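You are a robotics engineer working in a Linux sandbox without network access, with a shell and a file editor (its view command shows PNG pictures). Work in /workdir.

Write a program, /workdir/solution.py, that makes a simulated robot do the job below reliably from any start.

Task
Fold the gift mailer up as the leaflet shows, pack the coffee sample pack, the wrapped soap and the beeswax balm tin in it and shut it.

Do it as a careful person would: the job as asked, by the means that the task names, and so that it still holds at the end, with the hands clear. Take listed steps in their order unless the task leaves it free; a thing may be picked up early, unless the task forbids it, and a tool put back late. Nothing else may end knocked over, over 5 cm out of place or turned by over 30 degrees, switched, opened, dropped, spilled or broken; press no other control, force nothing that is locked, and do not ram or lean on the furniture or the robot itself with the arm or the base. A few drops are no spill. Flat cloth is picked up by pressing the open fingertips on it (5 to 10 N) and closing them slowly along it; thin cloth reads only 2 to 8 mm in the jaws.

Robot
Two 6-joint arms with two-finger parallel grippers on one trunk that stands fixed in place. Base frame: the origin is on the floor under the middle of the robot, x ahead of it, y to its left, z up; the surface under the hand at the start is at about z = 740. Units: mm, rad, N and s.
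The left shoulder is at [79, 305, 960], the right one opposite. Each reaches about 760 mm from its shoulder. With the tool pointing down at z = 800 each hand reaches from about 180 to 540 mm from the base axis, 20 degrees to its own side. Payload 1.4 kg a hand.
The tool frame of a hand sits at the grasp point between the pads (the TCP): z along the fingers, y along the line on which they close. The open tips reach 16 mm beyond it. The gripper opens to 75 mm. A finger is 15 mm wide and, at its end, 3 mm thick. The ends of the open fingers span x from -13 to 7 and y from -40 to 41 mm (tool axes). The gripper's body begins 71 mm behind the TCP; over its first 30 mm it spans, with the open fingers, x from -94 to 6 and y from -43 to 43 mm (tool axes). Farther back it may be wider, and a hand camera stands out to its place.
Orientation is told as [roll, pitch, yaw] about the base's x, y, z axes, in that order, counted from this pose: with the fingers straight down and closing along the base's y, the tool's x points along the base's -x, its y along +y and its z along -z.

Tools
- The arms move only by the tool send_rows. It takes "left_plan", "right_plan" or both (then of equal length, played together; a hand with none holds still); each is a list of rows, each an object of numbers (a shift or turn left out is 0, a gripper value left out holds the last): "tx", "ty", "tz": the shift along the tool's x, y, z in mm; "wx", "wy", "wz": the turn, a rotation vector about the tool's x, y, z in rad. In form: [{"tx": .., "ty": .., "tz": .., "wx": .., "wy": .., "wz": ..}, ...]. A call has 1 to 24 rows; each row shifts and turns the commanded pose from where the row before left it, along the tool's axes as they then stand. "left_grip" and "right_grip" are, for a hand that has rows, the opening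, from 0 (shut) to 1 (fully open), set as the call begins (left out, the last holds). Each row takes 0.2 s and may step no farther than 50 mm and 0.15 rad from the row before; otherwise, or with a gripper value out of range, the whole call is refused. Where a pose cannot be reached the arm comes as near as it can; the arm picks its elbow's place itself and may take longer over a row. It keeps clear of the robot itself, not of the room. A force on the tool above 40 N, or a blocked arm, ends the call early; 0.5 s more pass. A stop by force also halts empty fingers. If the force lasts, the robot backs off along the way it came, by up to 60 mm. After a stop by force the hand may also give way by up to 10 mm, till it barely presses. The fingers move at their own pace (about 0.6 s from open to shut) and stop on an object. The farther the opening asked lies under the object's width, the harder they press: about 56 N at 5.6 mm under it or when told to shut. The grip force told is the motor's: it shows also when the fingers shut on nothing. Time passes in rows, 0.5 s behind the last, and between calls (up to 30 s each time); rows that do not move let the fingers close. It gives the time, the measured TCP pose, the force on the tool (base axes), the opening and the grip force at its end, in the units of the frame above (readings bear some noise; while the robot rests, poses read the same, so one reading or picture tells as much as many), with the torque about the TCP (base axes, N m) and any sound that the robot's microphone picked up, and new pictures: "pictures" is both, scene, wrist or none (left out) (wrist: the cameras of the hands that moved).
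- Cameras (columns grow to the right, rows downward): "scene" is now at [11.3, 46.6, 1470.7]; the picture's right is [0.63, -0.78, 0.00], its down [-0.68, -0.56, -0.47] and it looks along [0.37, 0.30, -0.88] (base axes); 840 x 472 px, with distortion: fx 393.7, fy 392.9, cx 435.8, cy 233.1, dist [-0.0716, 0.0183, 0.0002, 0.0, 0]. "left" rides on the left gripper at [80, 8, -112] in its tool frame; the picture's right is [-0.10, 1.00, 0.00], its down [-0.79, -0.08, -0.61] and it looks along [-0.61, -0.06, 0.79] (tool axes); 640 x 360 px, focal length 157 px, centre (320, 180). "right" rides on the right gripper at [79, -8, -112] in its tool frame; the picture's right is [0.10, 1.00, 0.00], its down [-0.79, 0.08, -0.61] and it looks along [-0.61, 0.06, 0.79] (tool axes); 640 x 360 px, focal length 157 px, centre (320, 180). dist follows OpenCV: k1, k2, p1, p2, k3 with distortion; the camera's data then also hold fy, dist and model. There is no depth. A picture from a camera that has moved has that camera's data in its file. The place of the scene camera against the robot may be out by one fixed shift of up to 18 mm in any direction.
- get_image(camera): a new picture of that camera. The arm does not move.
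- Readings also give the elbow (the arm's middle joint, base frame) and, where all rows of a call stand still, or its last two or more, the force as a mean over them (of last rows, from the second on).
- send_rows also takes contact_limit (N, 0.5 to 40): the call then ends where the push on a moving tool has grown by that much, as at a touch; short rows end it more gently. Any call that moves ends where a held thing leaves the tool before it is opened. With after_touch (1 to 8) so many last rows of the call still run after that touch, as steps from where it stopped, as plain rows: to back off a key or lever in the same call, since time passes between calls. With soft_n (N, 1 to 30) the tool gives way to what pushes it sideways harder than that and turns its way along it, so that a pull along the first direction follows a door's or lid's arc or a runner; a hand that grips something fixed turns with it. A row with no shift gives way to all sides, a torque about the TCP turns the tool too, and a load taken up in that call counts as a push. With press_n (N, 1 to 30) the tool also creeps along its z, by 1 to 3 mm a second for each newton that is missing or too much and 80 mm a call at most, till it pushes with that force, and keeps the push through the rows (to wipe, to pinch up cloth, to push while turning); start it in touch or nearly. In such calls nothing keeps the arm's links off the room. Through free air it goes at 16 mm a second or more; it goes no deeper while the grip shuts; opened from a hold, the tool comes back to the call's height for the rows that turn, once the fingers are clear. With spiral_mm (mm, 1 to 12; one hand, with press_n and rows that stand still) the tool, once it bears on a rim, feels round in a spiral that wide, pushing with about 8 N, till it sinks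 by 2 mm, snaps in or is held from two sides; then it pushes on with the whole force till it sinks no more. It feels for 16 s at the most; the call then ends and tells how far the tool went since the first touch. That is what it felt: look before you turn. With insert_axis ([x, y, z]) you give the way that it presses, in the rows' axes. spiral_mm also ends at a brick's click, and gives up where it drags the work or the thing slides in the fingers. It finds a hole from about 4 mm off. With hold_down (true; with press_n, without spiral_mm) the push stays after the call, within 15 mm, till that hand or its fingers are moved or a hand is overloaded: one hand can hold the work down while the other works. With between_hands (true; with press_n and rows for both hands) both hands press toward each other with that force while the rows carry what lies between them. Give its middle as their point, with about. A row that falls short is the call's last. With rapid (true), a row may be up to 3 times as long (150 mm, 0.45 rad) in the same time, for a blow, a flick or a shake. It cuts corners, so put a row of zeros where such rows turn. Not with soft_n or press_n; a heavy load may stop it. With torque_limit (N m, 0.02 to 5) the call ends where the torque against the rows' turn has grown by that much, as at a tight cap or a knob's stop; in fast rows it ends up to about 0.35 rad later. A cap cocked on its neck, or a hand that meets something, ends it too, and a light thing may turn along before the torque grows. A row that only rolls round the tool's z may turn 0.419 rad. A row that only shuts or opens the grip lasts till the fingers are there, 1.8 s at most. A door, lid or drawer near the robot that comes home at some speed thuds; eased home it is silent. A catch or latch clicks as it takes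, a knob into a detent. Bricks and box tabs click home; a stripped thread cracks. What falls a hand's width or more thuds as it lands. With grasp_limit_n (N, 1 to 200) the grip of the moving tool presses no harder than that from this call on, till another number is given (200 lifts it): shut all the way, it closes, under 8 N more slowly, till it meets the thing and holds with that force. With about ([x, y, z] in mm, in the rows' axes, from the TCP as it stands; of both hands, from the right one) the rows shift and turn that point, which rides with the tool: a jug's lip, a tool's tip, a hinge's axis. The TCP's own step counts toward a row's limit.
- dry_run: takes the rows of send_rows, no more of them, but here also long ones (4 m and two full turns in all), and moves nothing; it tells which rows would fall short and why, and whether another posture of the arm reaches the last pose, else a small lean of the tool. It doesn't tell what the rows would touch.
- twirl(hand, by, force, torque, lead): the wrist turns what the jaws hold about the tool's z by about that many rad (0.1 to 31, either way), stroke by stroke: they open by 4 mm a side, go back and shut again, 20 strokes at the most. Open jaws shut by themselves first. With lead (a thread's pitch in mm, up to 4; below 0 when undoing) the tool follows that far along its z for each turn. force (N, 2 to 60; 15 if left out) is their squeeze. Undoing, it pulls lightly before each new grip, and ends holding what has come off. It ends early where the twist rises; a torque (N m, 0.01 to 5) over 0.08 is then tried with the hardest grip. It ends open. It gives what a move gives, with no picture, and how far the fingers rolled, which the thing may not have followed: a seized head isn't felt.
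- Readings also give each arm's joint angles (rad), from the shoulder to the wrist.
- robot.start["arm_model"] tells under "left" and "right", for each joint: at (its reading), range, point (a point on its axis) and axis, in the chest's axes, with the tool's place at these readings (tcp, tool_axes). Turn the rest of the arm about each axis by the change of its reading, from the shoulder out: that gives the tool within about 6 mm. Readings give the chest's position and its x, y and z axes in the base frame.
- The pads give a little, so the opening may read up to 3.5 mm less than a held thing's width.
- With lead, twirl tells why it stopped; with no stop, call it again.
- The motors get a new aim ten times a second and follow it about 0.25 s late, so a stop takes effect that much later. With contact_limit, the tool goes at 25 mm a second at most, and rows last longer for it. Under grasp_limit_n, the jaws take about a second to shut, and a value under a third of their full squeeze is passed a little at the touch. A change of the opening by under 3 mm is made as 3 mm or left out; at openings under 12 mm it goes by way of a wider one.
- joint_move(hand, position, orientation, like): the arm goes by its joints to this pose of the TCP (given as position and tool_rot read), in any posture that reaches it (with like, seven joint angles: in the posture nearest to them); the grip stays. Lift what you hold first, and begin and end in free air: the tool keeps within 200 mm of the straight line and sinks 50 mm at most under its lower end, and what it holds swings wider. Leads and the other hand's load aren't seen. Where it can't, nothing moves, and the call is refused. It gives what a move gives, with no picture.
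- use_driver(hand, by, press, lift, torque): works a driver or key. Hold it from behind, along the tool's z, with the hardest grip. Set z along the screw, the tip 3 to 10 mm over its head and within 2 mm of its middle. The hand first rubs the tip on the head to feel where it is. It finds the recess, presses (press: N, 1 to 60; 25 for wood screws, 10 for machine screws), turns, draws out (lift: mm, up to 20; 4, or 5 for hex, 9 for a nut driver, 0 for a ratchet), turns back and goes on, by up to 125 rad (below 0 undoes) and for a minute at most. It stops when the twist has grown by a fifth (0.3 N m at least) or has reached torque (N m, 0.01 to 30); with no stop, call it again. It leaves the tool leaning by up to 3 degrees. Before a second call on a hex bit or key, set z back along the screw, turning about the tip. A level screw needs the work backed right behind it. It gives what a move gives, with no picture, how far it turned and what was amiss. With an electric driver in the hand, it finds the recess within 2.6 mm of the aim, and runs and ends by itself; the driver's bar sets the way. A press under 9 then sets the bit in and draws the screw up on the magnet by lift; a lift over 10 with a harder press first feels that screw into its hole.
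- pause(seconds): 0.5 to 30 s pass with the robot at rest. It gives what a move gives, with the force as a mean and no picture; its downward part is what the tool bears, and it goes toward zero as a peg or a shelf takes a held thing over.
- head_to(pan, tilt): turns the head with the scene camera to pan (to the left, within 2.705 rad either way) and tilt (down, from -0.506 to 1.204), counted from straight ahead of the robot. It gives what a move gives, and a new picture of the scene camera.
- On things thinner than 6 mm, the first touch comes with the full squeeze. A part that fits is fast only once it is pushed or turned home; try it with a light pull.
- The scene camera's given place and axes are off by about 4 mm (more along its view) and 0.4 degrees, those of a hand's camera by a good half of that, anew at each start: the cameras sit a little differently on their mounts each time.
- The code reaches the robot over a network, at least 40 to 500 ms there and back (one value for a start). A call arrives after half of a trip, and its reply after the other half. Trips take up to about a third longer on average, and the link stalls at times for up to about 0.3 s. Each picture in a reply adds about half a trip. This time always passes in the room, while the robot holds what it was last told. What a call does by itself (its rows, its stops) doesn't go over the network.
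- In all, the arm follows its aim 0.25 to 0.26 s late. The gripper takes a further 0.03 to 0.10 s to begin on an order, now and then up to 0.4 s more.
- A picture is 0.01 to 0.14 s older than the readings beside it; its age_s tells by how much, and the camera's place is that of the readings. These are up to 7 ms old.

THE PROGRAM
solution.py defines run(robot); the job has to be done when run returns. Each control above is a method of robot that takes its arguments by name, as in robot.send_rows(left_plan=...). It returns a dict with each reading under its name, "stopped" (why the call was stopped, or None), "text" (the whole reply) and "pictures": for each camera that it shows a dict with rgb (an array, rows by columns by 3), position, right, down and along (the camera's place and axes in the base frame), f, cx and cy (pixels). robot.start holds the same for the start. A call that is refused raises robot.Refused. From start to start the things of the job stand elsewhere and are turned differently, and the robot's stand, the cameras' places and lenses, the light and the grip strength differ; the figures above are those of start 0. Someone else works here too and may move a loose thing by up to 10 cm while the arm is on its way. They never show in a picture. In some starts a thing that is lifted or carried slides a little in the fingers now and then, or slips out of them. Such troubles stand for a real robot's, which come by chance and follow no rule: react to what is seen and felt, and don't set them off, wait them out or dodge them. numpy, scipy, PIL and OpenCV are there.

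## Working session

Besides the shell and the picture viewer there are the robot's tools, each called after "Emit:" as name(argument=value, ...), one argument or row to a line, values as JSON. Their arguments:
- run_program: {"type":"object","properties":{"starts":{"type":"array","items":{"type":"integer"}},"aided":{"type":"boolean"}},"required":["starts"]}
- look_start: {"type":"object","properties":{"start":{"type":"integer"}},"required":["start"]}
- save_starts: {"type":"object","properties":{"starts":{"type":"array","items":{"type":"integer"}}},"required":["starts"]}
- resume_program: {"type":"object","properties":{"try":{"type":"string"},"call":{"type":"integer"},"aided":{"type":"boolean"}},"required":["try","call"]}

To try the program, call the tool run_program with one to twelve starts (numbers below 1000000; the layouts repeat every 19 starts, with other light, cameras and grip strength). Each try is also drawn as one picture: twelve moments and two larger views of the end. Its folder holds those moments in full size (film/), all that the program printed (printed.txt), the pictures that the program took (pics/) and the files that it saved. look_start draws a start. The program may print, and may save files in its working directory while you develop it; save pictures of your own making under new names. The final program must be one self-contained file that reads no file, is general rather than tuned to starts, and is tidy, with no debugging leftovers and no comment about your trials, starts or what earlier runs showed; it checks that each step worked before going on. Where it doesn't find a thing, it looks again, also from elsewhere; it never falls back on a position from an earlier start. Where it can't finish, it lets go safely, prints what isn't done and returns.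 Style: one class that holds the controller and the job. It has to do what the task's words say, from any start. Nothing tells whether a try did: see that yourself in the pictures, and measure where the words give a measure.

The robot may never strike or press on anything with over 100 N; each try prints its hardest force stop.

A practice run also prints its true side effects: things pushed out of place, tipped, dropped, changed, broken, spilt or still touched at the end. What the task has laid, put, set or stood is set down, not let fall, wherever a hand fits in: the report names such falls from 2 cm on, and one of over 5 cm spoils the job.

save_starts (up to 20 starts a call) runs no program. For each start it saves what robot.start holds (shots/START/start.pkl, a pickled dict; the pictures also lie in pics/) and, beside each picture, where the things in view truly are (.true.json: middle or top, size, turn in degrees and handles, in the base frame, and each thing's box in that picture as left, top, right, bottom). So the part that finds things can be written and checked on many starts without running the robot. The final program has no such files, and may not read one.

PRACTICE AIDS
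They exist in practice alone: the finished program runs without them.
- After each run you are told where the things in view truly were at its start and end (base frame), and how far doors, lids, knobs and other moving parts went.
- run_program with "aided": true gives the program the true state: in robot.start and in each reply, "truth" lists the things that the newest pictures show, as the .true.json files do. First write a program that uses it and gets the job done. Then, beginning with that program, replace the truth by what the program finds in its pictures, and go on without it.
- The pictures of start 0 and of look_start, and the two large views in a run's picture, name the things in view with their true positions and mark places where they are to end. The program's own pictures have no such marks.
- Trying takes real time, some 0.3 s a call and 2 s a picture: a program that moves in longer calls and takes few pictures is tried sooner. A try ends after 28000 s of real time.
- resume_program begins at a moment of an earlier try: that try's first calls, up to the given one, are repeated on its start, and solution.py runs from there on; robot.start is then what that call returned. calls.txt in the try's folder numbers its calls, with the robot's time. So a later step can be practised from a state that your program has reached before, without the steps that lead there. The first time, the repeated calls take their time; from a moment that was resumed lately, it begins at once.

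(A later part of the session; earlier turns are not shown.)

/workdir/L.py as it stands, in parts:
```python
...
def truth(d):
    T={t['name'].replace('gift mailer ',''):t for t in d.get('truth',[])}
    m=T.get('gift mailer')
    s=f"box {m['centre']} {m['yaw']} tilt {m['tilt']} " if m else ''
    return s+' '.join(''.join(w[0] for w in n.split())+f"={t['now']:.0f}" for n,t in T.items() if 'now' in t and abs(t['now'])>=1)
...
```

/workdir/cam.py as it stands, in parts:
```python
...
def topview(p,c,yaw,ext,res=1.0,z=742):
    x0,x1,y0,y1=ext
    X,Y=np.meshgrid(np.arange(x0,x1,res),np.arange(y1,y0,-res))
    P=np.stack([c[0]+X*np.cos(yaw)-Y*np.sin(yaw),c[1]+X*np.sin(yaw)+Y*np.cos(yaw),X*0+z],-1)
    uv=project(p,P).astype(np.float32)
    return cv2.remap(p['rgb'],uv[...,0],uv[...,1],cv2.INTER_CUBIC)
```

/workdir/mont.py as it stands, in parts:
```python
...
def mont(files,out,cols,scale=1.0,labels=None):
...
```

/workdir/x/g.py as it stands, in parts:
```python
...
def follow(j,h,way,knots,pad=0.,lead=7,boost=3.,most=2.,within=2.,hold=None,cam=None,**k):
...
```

Emit:
resume_program(
  try="076_start17",
  call=510,
  aided=true,
)

```text
start 17: the program ran to its end; ended at 906 s after 62 calls; force stops 0; side effects: none; picture: runs/079_start17/film.png
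truly, at the start (base frame, mm): gift mailer middle [367.0, 133.0, 741.0], turned -81.0 degrees; coffee sample pack middle [437.0, -128.0, 756.0], turned -81.0 degrees; gift mailer inside top [371.0, 134.0, 743.0], turned -81.0 degrees; wrapped soap middle [351.0, -141.0, 756.0], turned -81.0 degrees; beeswax balm tin middle [279.0, -152.0, 756.0], turned -81.0 degrees; goods board middle [363.0, -139.0, 744.0], turned -81.0 degrees; gift mailer front wall middle [293.0, 122.0, 741.0], turned to 0.0 degrees (shut 90.0, open 0.0); gift mailer right inner wall middle [393.0, -39.0, 741.0], turned to 0.0 degrees (shut 90.0, open 0.0); gift mailer right front ear middle [310.0, 17.0, 741.0], turned to -0.0 degrees (shut 90.0, open 0.0); gift mailer right wall top middle [389.0, -10.0, 741.0], turned to -0.0 degrees (shut 90.0, open 0.0); gift mailer left front ear middle [278.0, 227.0, 741.0], turned to -0.0 degrees (shut 90.0, open 0.0); gift mailer right outer wall middle [384.0, 19.0, 741.0], turned to -0.0 degrees (shut 90.0, open 0.0); gift mailer left outer wall middle [349.0, 247.0, 741.0], turned to -0.0 degrees (shut 90.0, open 0.0); gift mailer left wall top middle [345.0, 276.0, 741.0], turned to -0.0 degrees (shut 90.0, open 0.0); gift mailer back wall middle [442.0, 144.0, 741.0], turned to -0.0 degrees (shut 90.0, open 0.0); gift mailer right back ear middle [456.0, 39.0, 741.0], turned to 0.0 degrees (shut 90.0, open 0.0)
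truly, at the end (base frame, mm): gift mailer middle [398.0, 108.0, 741.0], turned -79.0 degrees; coffee sample pack middle [392.0, 158.0, 751.0], turned -74.0 degrees; gift mailer inside top [402.0, 109.0, 743.0], turned -79.0 degrees; wrapped soap middle [415.0, 58.0, 751.0], turned -168.0 degrees; beeswax balm tin middle [396.0, 104.0, 751.0], turned -162.0 degrees; gift mailer left wall top middle [382.0, 192.0, 795.0], turned to 88.2 degrees (shut 90.0, open 0.0); gift mailer left outer wall middle [381.0, 195.0, 768.0], turned to 89.5 degrees (shut 90.0, open 0.0); goods board middle [363.0, -139.0, 744.0], turned -81.0 degrees; gift mailer left inner wall middle [382.0, 188.0, 769.0], turned to 91.1 degrees (shut 90.0, open 0.0); yellow t-shirt middle [537.0, -385.0, 773.0], its own corners (two of the hem, then the upper outer ends) [[540.0, -451.0, 741.0], [542.0, -395.0, 741.0], [635.0, -357.0, 741.0], [459.0, -443.0, 746.0]], the middle of its top edge [543.0, -303.0, 742.0], 20% lying open; gift mailer lid middle [399.0, 108.0, 792.0], turned to 91.5 degrees (shut 90.0, open 0.0); gift mailer front wall middle [350.0, 99.0, 768.0], turned to 89.2 degrees (shut 90.0, open 0.0); gift mailer tuck flap middle [353.0, 99.0, 767.0], turned to 88.0 degrees (shut 90.0, open 0.0); gift mailer back wall middle [446.0, 117.0, 768.0], turned to 91.2 degrees (shut 90.0, open 0.0); checked napkin middle [527.0, 671.0, 765.0], its own corners [[496.0, 674.0, 741.0], [556.0, 598.0, 745.0], [602.0, 674.0, 779.0], [438.0, 703.0, 742.0]], 20% lying open; gift mailer right wall top middle [414.0, 24.0, 795.0], turned to 84.1 degrees (shut 90.0, open 0.0)
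truly, parts that move: gift mailer front wall turns from 90 (shut) to 0 (open) degrees: 0 at the start, 0 to 89.5 on the way, 89.2 at the end; gift mailer right inner wall turns from 90 (shut) to 0 (open) degrees: 0 at the start, 0 to 95.1 on the way, 95.1 at the end; gift mailer right front ear turns from 90 (shut) to 0 (open) degrees: -0 at the start, -0 to -0 on the way, -0 at the end; gift mailer right wall top turns from 90 (shut) to 0 (open) degrees: -0 at the start, -0 to 84.1 on the way, 84.1 at the end; gift mailer left front ear turns from 90 (shut) to 0 (open) degrees: -0 at the start, -0 to 90.2 on the way, 90.2 at the end; gift mailer right outer wall turns from 90 (shut) to 0 (open) degrees: -0 at the start, -0 to 89.5 on the way, 89.5 at the end; gift mailer left outer wall turns from 90 (shut) to 0 (open) degrees: -0 at the start, -0 to 90.5 on the way, 89.5 at the end; gift mailer left wall top turns from 90 (shut) to 0 (open) degrees: -0 at the start, -0 to 88.2 on the way, 88.2 at the end
 push -0.3 [-0.2  0.1 -0.2] box 397,109,-79 fw=90 bw=90 l=2 tf=96
26/26 short -3.7 e [-3.2 -2.1  0. ] push -0.8 [-0.6  0.3 -0.4] box 397,109,-79 fw=90 bw=90 tf=114
checkpoint ready 525 box 398,109,-79 fw=90 bw=90 tf=118 llw=92 low=90 lwt=86 liw=93 rlw=91 rwt=84 riw=95
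7/95 short 2.8 e [-3.9 -2.8  7.2] push 0.0 [0. 0. 0.] box 398,109,-79 fw=90 bw=90 l=5 tf=122
11/95 short 2.4 e [-2.5 -2.6  5.8] push 0.4 [ 0.1 -0.5  0.8] box 398,109,-79 fw=90 bw=90 l=7 tf=121
16/95 short 3.0 e [-3.2 -2.3  4.6] push 0.8 [ 0.3 -0.9  1.6] box 398,109,-79 fw=90 bw=90 l=9 tf=119
20/95 short 2.0 e [-2.1 -1.9  3.4] push 1.2 [ 0.2 -1.   1.7] box 398,109,-79 fw=90 bw=91 l=11 tf=118
25/95 short 2.5 e [-2.  -1.6  2.7] push 1.5 [ 0.2 -1.   1.7] box 398,109,-79 fw=90 bw=92 l=13 tf=117
29/95 short 3.1 e [-2.  -1.4  2.2] push 1.9 [ 0.2 -1.   1.7] box 398,109,-79 fw=90 bw=92 l=16 tf=117
33/95 short 2.1 e [-2.4 -0.8  1.1] push 2.4 [ 0.2 -1.1  1.7] box 398,109,-79 fw=90 bw=92 l=19 tf=115
38/95 short -0.3 e [-2.1 -0.4  0.5] push 2.7 [-0.  -1.1  1.7] box 398,109,-79 fw=90 bw=92 l=24 tf=113
45/95 short -1.8 e [-3.2 -1.   1. ] push 2.6 [-0.3 -1.1  1.6] box 397,109,-79 fw=90 bw=91 l=32 tf=114
54/95 short -2.3 e [-2.3 -0.6  0.5] push 2.4 [-0.6 -1.1  1.5] box 398,109,-79 fw=90 bw=91 l=38 tf=114
63/95 short 1.1 e [-2.9 -0.5  0.3] push 2.0 [-0.8 -1.   1.4] box 398,109,-79 fw=90 l=42 tf=114
69/95 short -2.2 e [-1.7 -0.5  0.3] push 2.2 [-1.3 -0.8  1.1] box 398,109,-79 fw=90 l=49 tf=114
79/95 short -1.3 e [-1.8 -0.8  0.4] push 1.9 [-1.5 -0.8  0.9] box 398,109,-79 fw=90 l=55 tf=115
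87/95 short 1.3 e [-2.4 -1.4  0.5] push 1.7 [-1.7 -0.7  0.8] box 398,109,-79 fw=90 l=59 tf=115
92/95 short 1.0 e [-3.  -2.2  0.7] push 1.9 [-1.7 -0.7  0.7] box 398,109,-79 fw=90 l=64 tf=115
95/95 short 0.3 e [-2.2 -1.9  0.5] push 2.0 [-1.7 -0.8  0.7] box 398,109,-79 fw=90 l=66 tf=115
checkpoint in 557 box 398,109,-79 fw=90 l=66 tf=115 llw=92 low=90 lwt=88 liw=91 rlw=91 row=90 rwt=84 riw=95
rear tip [  2.3 -16.   84.8]
box 398,109,-79 fw=90 l=72 tf=102 llw=92 low=90 lwt=88 liw=91 rlw=91 row=90 rwt=84 riw=95
7/26 short -10.4 e [-5.9  2.4 -0.9] push 0.0 [0. 0. 0.] box 398,109,-79 fw=90 l=80 tf=98
24/26 short -7.1 e [-5.   3.5 -0.4] push -1.0 [-1.2  0.7 -1.1] box 398,109,-79 fw=89 l=92 tf=88
box 398,109,-79 fw=89 l=92 tf=88 llw=92 low=90 lwt=88 liw=91 rlw=91 row=90 rwt=84 riw=95
box 398,109,-79 fw=89 bw=91 l=92 tf=88 llw=92 low=90 lwt=88 liw=91 rlw=91 rwt=84 riw=95
box 398,108,-79 fw=89 bw=91 l=92 tf=88 low=90 lwt=88 liw=91 rwt=84
```

```bash
cd /workdir
cat mont.py cam.py fit0.py; ls shots shots/3 shots/3/pics; python - <<'E'
import cv2,pickle,numpy as np
from mont import mont
ims=[pickle.load(open(f'shots/{i}/start.pkl','rb'))['pictures']['scene']['rgb'][...,::-1].copy() for i in (1,3,5,6,8,11,13,16,18)]
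mont(ims,'v/a.png',3,.62,[str(i) for i in (1,3,5,6,8,11,13,16,18)])
E
```

```text
import sys,cv2,numpy as np
def mont(files,out,cols,scale=1.0,labels=None):
    ims=[cv2.imread(f) if isinstance(f,str) else f for f in files]
    ims=[cv2.resize(i,None,fx=scale,fy=scale,interpolation=cv2.INTER_AREA if scale<1 else cv2.INTER_CUBIC) for i in ims]
    h=max(i.shape[0] for i in ims);w=max(i.shape[1] for i in ims)
    rows=(len(ims)+cols-1)//cols
    M=np.zeros((rows*h,cols*w,3),np.uint8)
    for k,i in enumerate(ims):
        r,c=divmod(k,cols);M[r*h:r*h+i.shape[0],c*w:c*w+i.shape[1]]=i
        if labels: cv2.putText(M,str(labels[k]),(c*w+5,r*h+20),0,0.6,(0,255,255),2)
    cv2.imwrite(out,M)
import numpy as np,cv2,pickle,json
def project(p,P):
    P=np.asarray(P,float);d=P-np.asarray(p['position']);R=np.array([p['right'],p['down'],p['along']])
    c=d@R.T;x=c[...,0]/c[...,2];y=c[...,1]/c[...,2]
    if 'dist' in p:
        k1,k2,p1,p2,k3=p['dist'];r2=x*x+y*y;s=1+k1*r2+k2*r2**2+k3*r2**3
        x,y=x*s+2*p1*x*y+p2*(r2+2*x*x),y*s+p1*(r2+2*y*y)+2*p2*x*y
    return np.stack([p['f']*x+p['cx'],p.get('fy',p['f'])*y+p['cy']],-1)
def ray(p,uv):
    uv=np.asarray(uv,float).reshape(-1,2)
    K=np.array([[p['f'],0,p['cx']],[0,p.get('fy',p['f']),p['cy']],[0,0,1]])
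    n=cv2.undistortPoints(uv[:,None],K,np.asarray(p.get('dist',np.zeros(5)),float))[:,0]
    R=np.array([p['right'],p['down'],p['along']])
    return np.c_[n,np.ones(len(n))]@R
def onplane(p,uv,z):
    r=ray(p,uv);o=np.asarray(p['position']);return o+r*((z-o[2])/r[:,2])[:,None]
def topview(p,c,yaw,ext,res=1.0,z=742):
    x0,x1,y0,y1=ext
    X,Y=np.meshgrid(np.arange(x0,x1,res),np.arange(y1,y0,-res))
    P=np.stack([c[0]+X*np.cos(yaw)-Y*np.sin(yaw),c[1]+X*np.sin(yaw)+Y*np.cos(yaw),X*0+z],-1)
    uv=project(p,P).astype(np.float32)
    return cv2.remap(p['rgb'],uv[...,0],uv[...,1],cv2.INTER_CUBIC)
import numpy as np,cv2,pickle
from scipy.spatial.transform import Rotation as Rot
from scipy.ndimage import map_coordinates,gaussian_filter
from cam import *
from mont import mont
HALF=[(0,-91.5),(7.2,-94.5),(10.3,-101.7),(85.3,-101.7),(85.3,-100),(105,-98.5),(130.3,-83.2),(130.3,-55.8),(126,-51.8),None,(131,-49.8),(141.7,-49.8),(141.7,-45.8),(200,-43.2),(200,-11),None,(200,11),(200,43.2),(141.7,45.8),(141.7,49.8),(131,49.8),None,(126,51.8),(130.3,55.8),(130.3,83.2),(105,98.5),(88,99.8),None,(88,107),(97,112.5),(106,122.5),(114,133.5),(122,146),(122,174.8),(78,190.7),(78,197),None,(73,198),(73,227),(70,235),(63,241),(54,243.7),(0,243.7),None,(78.5,-10.5),(78.5,10.5)]
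def samples(half=HALF,step=3):
    P=[];N=[]
    for a,b in zip(half[:-1],half[1:]):
        if a is None or b is None: continue
        a=np.array(a,float);b=np.array(b,float);L=np.linalg.norm(b-a);t=(b-a)/L;n=max(1,int(L/step))
        if L<6: continue
        for k in range(n):
            p=a+(b-a)*(k+.5)/n
            for s in (1,-1): P.append([s*p[0],p[1],0]);N.append([s*t[1],-t[0],0])
    return np.array(P),np.array(N)
def moved(p,x):
    q=dict(p);D=Rot.from_rotvec(x[3:6]).as_matrix()
    q['position']=p['position']+x[:3]
    for k in('right','down','along'): q[k]=D@p[k]
    return q
def fit(p,P,N,reach=(18,12,8,5,3,3)):
    img=np.log(p['rgb'].astype(np.float32)+8);img=cv2.GaussianBlur(img,(0,0),.7)
    x=np.zeros(6)
    for Rr in reach:
        q=moved(p,x);uv=project(q,P);t=np.cross([0,0,1],N);tu=project(q,P+t)-uv;tu/=np.linalg.norm(tu,axis=1)[:,None]
        n=np.c_[tu[:,1],-tu[:,0]];n*=np.sign(((project(q,P+N)-uv)*n).sum(1))[:,None]
        s=np.arange(-Rr-3,Rr+3.1,.5);g=(uv[:,None]+s[None,:,None]*n[:,None]).astype(np.float32)
        prof=cv2.remap(img,g[...,0],g[...,1],cv2.INTER_LINEAR)
        ins=prof[:,:-12];out=prof[:,12:];d=prof[:,4:-8]-prof[:,8:-4]
        ch=ins[...,0]-ins[...,2]
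        e=np.linalg.norm(d,axis=2)*((ch>.3)&(ch<.85)&(ins[...,0]>out[...,0]-.05)&(out[...,0]>ins[...,0]-.9))
        e=np.minimum(e,.25+.1*e)
        k=e.argmax(1);i=np.arange(len(k));kk=np.clip(k,1,e.shape[1]-2)
        a,b,c=e[i,kk-1],e[i,kk],e[i,kk+1];off=s[6:-6][kk]+.25*np.clip((c-a)/np.maximum(2*b-a-c,1e-6),-1,1)
        H,W=img.shape[:2]
        ok=(e.max(1)>.12)&(uv[:,0]>4)&(uv[:,0]<W-4)&(uv[:,1]>4)&(uv[:,1]<H-4)&((P-q['position'])@q['along']>20)
        tgt=((uv+off[:,None]*n)*n).sum(1)
        for it in range(6):
            f=lambda x:(project(moved(p,x),P[ok])*n[ok]).sum(1)-tgt[ok]
            r=f(x);sc=np.array([1,1,1,.01,.01,.01]);J=np.stack([(f(x+1e-2*sc*np.eye(6)[j])-r)/1e-2 for j in range(6)],1)
            w=1/(1+(r/max(.5,Rr/6))**2);pr=np.array([1/15]*3+[1/6]*3)**2
            x=x-sc*np.linalg.solve(J.T@(J*w[:,None])+np.diag(pr),J.T@(w*r)+pr*x/sc)
    r=f(x)
    good=np.abs(r)<1.2;fit.m=(P[ok][good],n[ok][good],tgt[ok][good]);fit.rms=r[good].std()
    return moved(p,x),x,(np.abs(r)<1).sum(),ok.sum()
if __name__=='__main__':
    np.set_printoptions(precision=1,suppress=True,linewidth=200)
    L=pickle.load(open('runs/004_start17/log.pkl','rb'));P,N=samples();yaw=np.radians(-81);Rb=Rot.from_euler('z',yaw).as_matrix()
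    Pw=P@Rb.T+[367,133,742.5];Nw=N@Rb.T;ims=[];st=[]
    for t,d in L:
        if t.startswith('cal'):
            p=d['pictures']['left' if t=='calL' else 'right'];q,x,a,b=fit(p,Pw,Nw);print(t,x[:3],np.degrees(x[3:]),a,b)
            im=topview(q,(367,133),yaw,(-210,210,-110,250),.25,742.5).astype(np.float32)
            m=dict(q);m['rgb']=np.ones((360,640),np.float32);m['rgb'][165:,235:430]=0;m['rgb'][95:,265:305]=0;m['rgb'][95:,345:380]=0
            w=topview(m,(367,133),yaw,(-210,210,-110,250),.25,742.5)
            X,Y=np.meshgrid(np.arange(-210,210,.25),np.arange(250,-110,-.25));D=np.stack([X,Y,0*X],-1)@Rb.T+[367,133,742.5]-q['position']
            z=D@q['along'];w=np.where(z>10,(w>.99)*(np.abs(D[...,2])/np.maximum(z,1)**3*1e4)**2,0)
            if a>100: st.append((im*w[...,None],w))
    A=sum(s[0] for s in st);Wt=sum(s[1] for s in st)
    A=A+A[:,::-1];Wt=Wt+Wt[:,::-1]
    A=(A/np.maximum(Wt,1e-9)[...,None])[:,800:,::-1].astype(np.uint8).copy()
    cv2.imwrite('v/avg0.png',A)
    for x in range(0,210,10):
        for y in range(-110,250,10): cv2.circle(A,(int(40+x*4),int((250-y)*4)),1 if (x%50 or y%50) else 2,(255,0,0),-1)
    cv2.imwrite('v/a.png',A)
shots:
0
1
10
11
12
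13
14
15
16
17
18
2
3
4
5
6
7
8
9

shots/3:
pics
start.pkl

shots/3/pics:
000_left.json
000_left.png
000_left.true.json
000_right.json
000_right.png
000_right.true.json
000_scene.json
000_scene.png
000_scene.true.json
```

View /workdir/v/a.png

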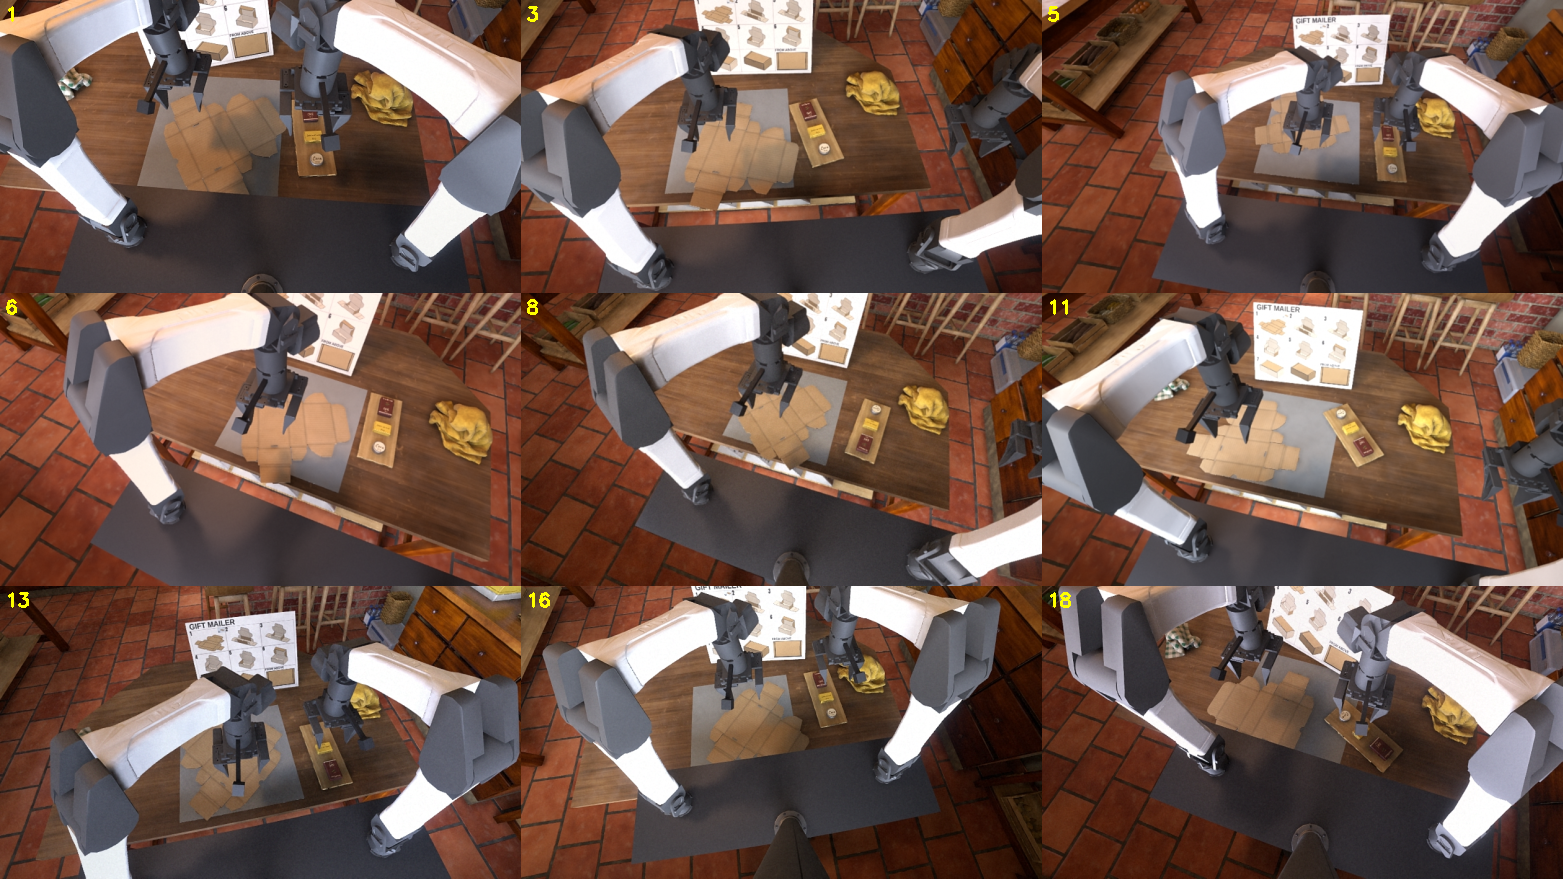

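```bash
cd /workdir && cat lay.py; python - <<'E'
import cv2,pickle,numpy as np,json
from cam import *
from mont import mont
ims=[]
for i in range(19):
    p=pickle.load(open(f'shots/{i}/start.pkl','rb'))['pictures']['scene']
    im=topview(p,(0,0),-np.pi/2,(-560,340,100,760),3,742)[...,::-1].copy()
    uv=lambda x,y:(int((560-y)/3),int((760-x)/3))
    for x in range(200,800,100): cv2.line(im,uv(x,560),uv(x,540),(0,255,0),1);cv2.putText(im,str(x//100),uv(x-10,535),0,.3,(0,255,0))
    for y in range(-300,600,100):
        for x in range(200,800,100): cv2.circle(im,uv(x,y),1,(0,0,255) if y==0 else (255,0,0),-1)
    ims.append(im)
    print(i,round(p['f']),np.round(p['position']),end='; ')
mont(ims,'v/a.png',5,1,list(range(19)))
E
```

```text
import json,glob,pickle,numpy as np,cv2
from cam import *;from mont import mont
from fit0 import HALF
H=np.array([p for p in HALF[:-3] if p]);OUT=np.r_[H,(H*[-1,1])[::-1]]
ims=[]
for s in range(19):
    st=pickle.load(open(f'shots/{s}/start.pkl','rb'));p=st['pictures']['scene']
    T={t['name']:t for f in glob.glob(f'shots/{s}/pics/*.true.json') for t in json.load(open(f))['things']}
    res=4;im=np.ascontiguousarray(topview(p,(0,0),-np.pi/2,(-700,560,60,900),res,740)[...,::-1])
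    f=lambda P:np.c_[(700-P[:,1])/res,(900-P[:,0])/res].astype(np.int32)
    def poly(t,P,c):
        a=np.radians(t['yaw']);R=np.array([[np.cos(a),-np.sin(a)],[np.sin(a),np.cos(a)]]);cv2.polylines(im,[f(P@R.T+t['centre'][:2])],True,c,1)
    if 'gift mailer' in T: poly(T['gift mailer'],OUT,(0,255,0))
    if 'goods board' in T: poly(T['goods board'],np.array([[-55,-130],[55,-130],[55,130],[-55,130]]),(255,0,255))
    for y in(300,-300,0): cv2.circle(im,tuple(f(np.array([[60 if y else 380,y]]))[0]),3,(0,0,255),-1)
    ims.append(im)
mont(ims,'v/a.png',5,1,range(19))
0 394 [  11.   47. 1471.]; 1 427 [  23.    5. 1466.]; 2 344 [  25.  -13. 1469.]; 3 401 [  29.   -4. 1472.]; 4 344 [  23.   -3. 1467.]; 5 334 [  29.    9. 1472.]; 6 414 [  21.   28. 1470.]; 7 396 [  30.    6. 1473.]; 8 352 [  21.   21. 1468.]; 9 362 [  30.   -8. 1473.]; 10 322 [  17.   28. 1466.]; 11 383 [  32.   17. 1477.]; 12 332 [  22.   -7. 1466.]; 13 367 [  34.  -16. 1478.]; 14 379 [  22.   12. 1467.]; 15 429 [  24.   -8. 1468.]; 16 322 [  17.  -10. 1463.]; 17 353 [  24.   -0. 1468.]; 18 368 [  14.   20. 1463.]; 
```

View /workdir/v/a.png

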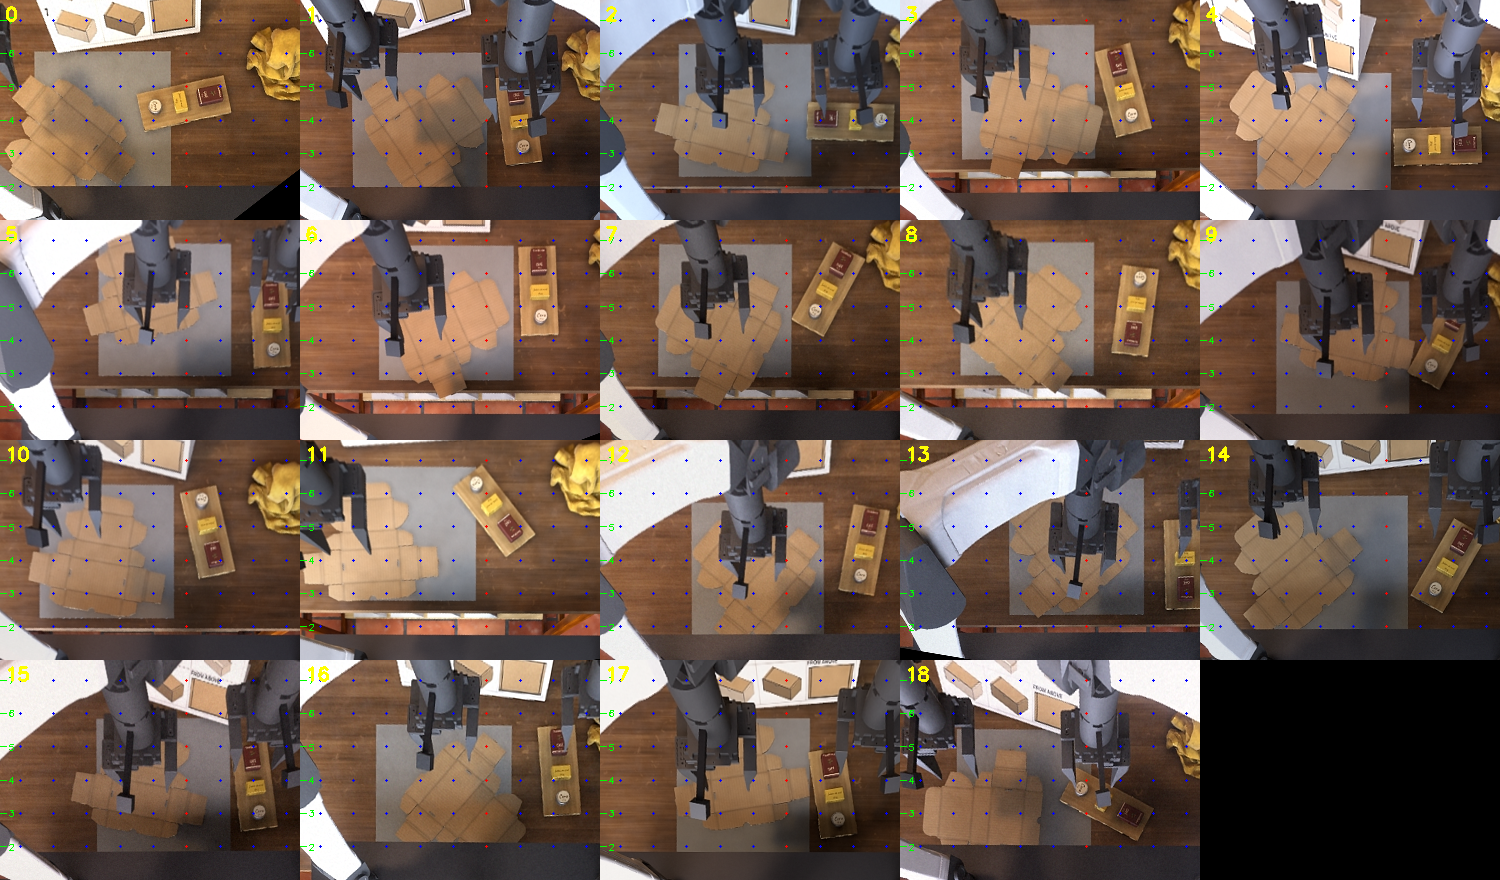

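```bash
cd /workdir
python - <<'E'
import pickle,glob,cv2,numpy as np
from mont import mont
n=0
for r in sorted(glob.glob('runs/*/log.pkl')):
    try: L=pickle.load(open(r,'rb'))
    except Exception as e: continue
    c={}
    for t,d in L:
        for k in d['pictures']: c[k[0]]=c.get(k[0],0)+1
    print(r[5:16].replace('_start',':'),*[f'{k}{v}' for k,v in c.items()],end=' | ')
def get(r,cam,i):
    L=[d for t,d in pickle.load(open(glob.glob(f'runs/{r}*/log.pkl')[0],'rb')) if cam in d['pictures']];return L[i]['pictures'][cam]['rgb'][...,::-1].copy()
mont([get('004','left',3),get('062','right',1),get('066','right',2),get('066','left',-1),get('062','scene',-1)[60:420,100:740],get('066','scene',-1)[60:420,100:740]],'v/a.png',2,1.2)
E
```

```text
002:11 s2 l9 | 003:17 s1 r5 l1 | 004:17 r17 l15 s1 | 005:17 s1 r4 l1 | 006:17 s1 r4 l1 | 007:17 s1 r4 | 008:17 s1 r8 | 009:17 s1 r5 | 010:17 s1 r6 | 013:17 s1 r2 | 015:17 s1 r2 | 016:17 s1 r2 | 017:17 s1 r2 | 018:17 s1 r1 | 019:17 s2 r1 | 020:17 s2 r1 | 021:17 s2 r1 | 022:17 s1 r1 | 023:17 s2 | 024:17 s2 | 025:17 s4 l2 | 026:17 s9 | 027:17 s6 l1 | 028:17 s15 | 029:17 | 030:11 | 031:17 | 032:17 | 033:17 | 034:17 s10 | 035:17 s8 | 036:17 s9 | 037:17 s6 | 038:17 s17 | 039:17 r12 s2 | 040:17 r13 s5 | 041:17 r9 s5 l2 | 042:17 r10 s1 | 043:17 r10 s1 | 044:17 r10 s1 | 045:17 r14 | 046:17 r10 s1 | 047:17 r6 | 048:17 r4 s1 | 049:17 r2 | 050:17 r8 | 051:17 r8 | 052:17 l1 r8 | 053:17 r8 | 054:17 r8 | 055:17 r1 s1 | 056:17 r1 s1 | 057:17 r1 s1 | 058:17 r11 s2 l2 | 059:17 r4 s1 | 060:17 r4 s1 | 061:17 r14 s3 l12 | 062:17 s5 l4 r2 | 063:17 r1 l12 | 064:17 l7 | 065:17 l8 s1 r7 | 066:17 l4 s2 r10 | 067:17 l1 s4 r9 | 068:17 s4 r12 | 069:17 l1 r14 | 070:17 l14 r14 s1 | 071:17 r24 s1 | 072:17 r20 s1 | 073:17 r49 l13 s1 | 074:17 r25 | 075:17 r63 l13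 s1 | 076:17 r29 s1 | 077:17 r56 s1 | 078:17 l1 r20 s1 | 079:17 l1 r24 s1 | 
```

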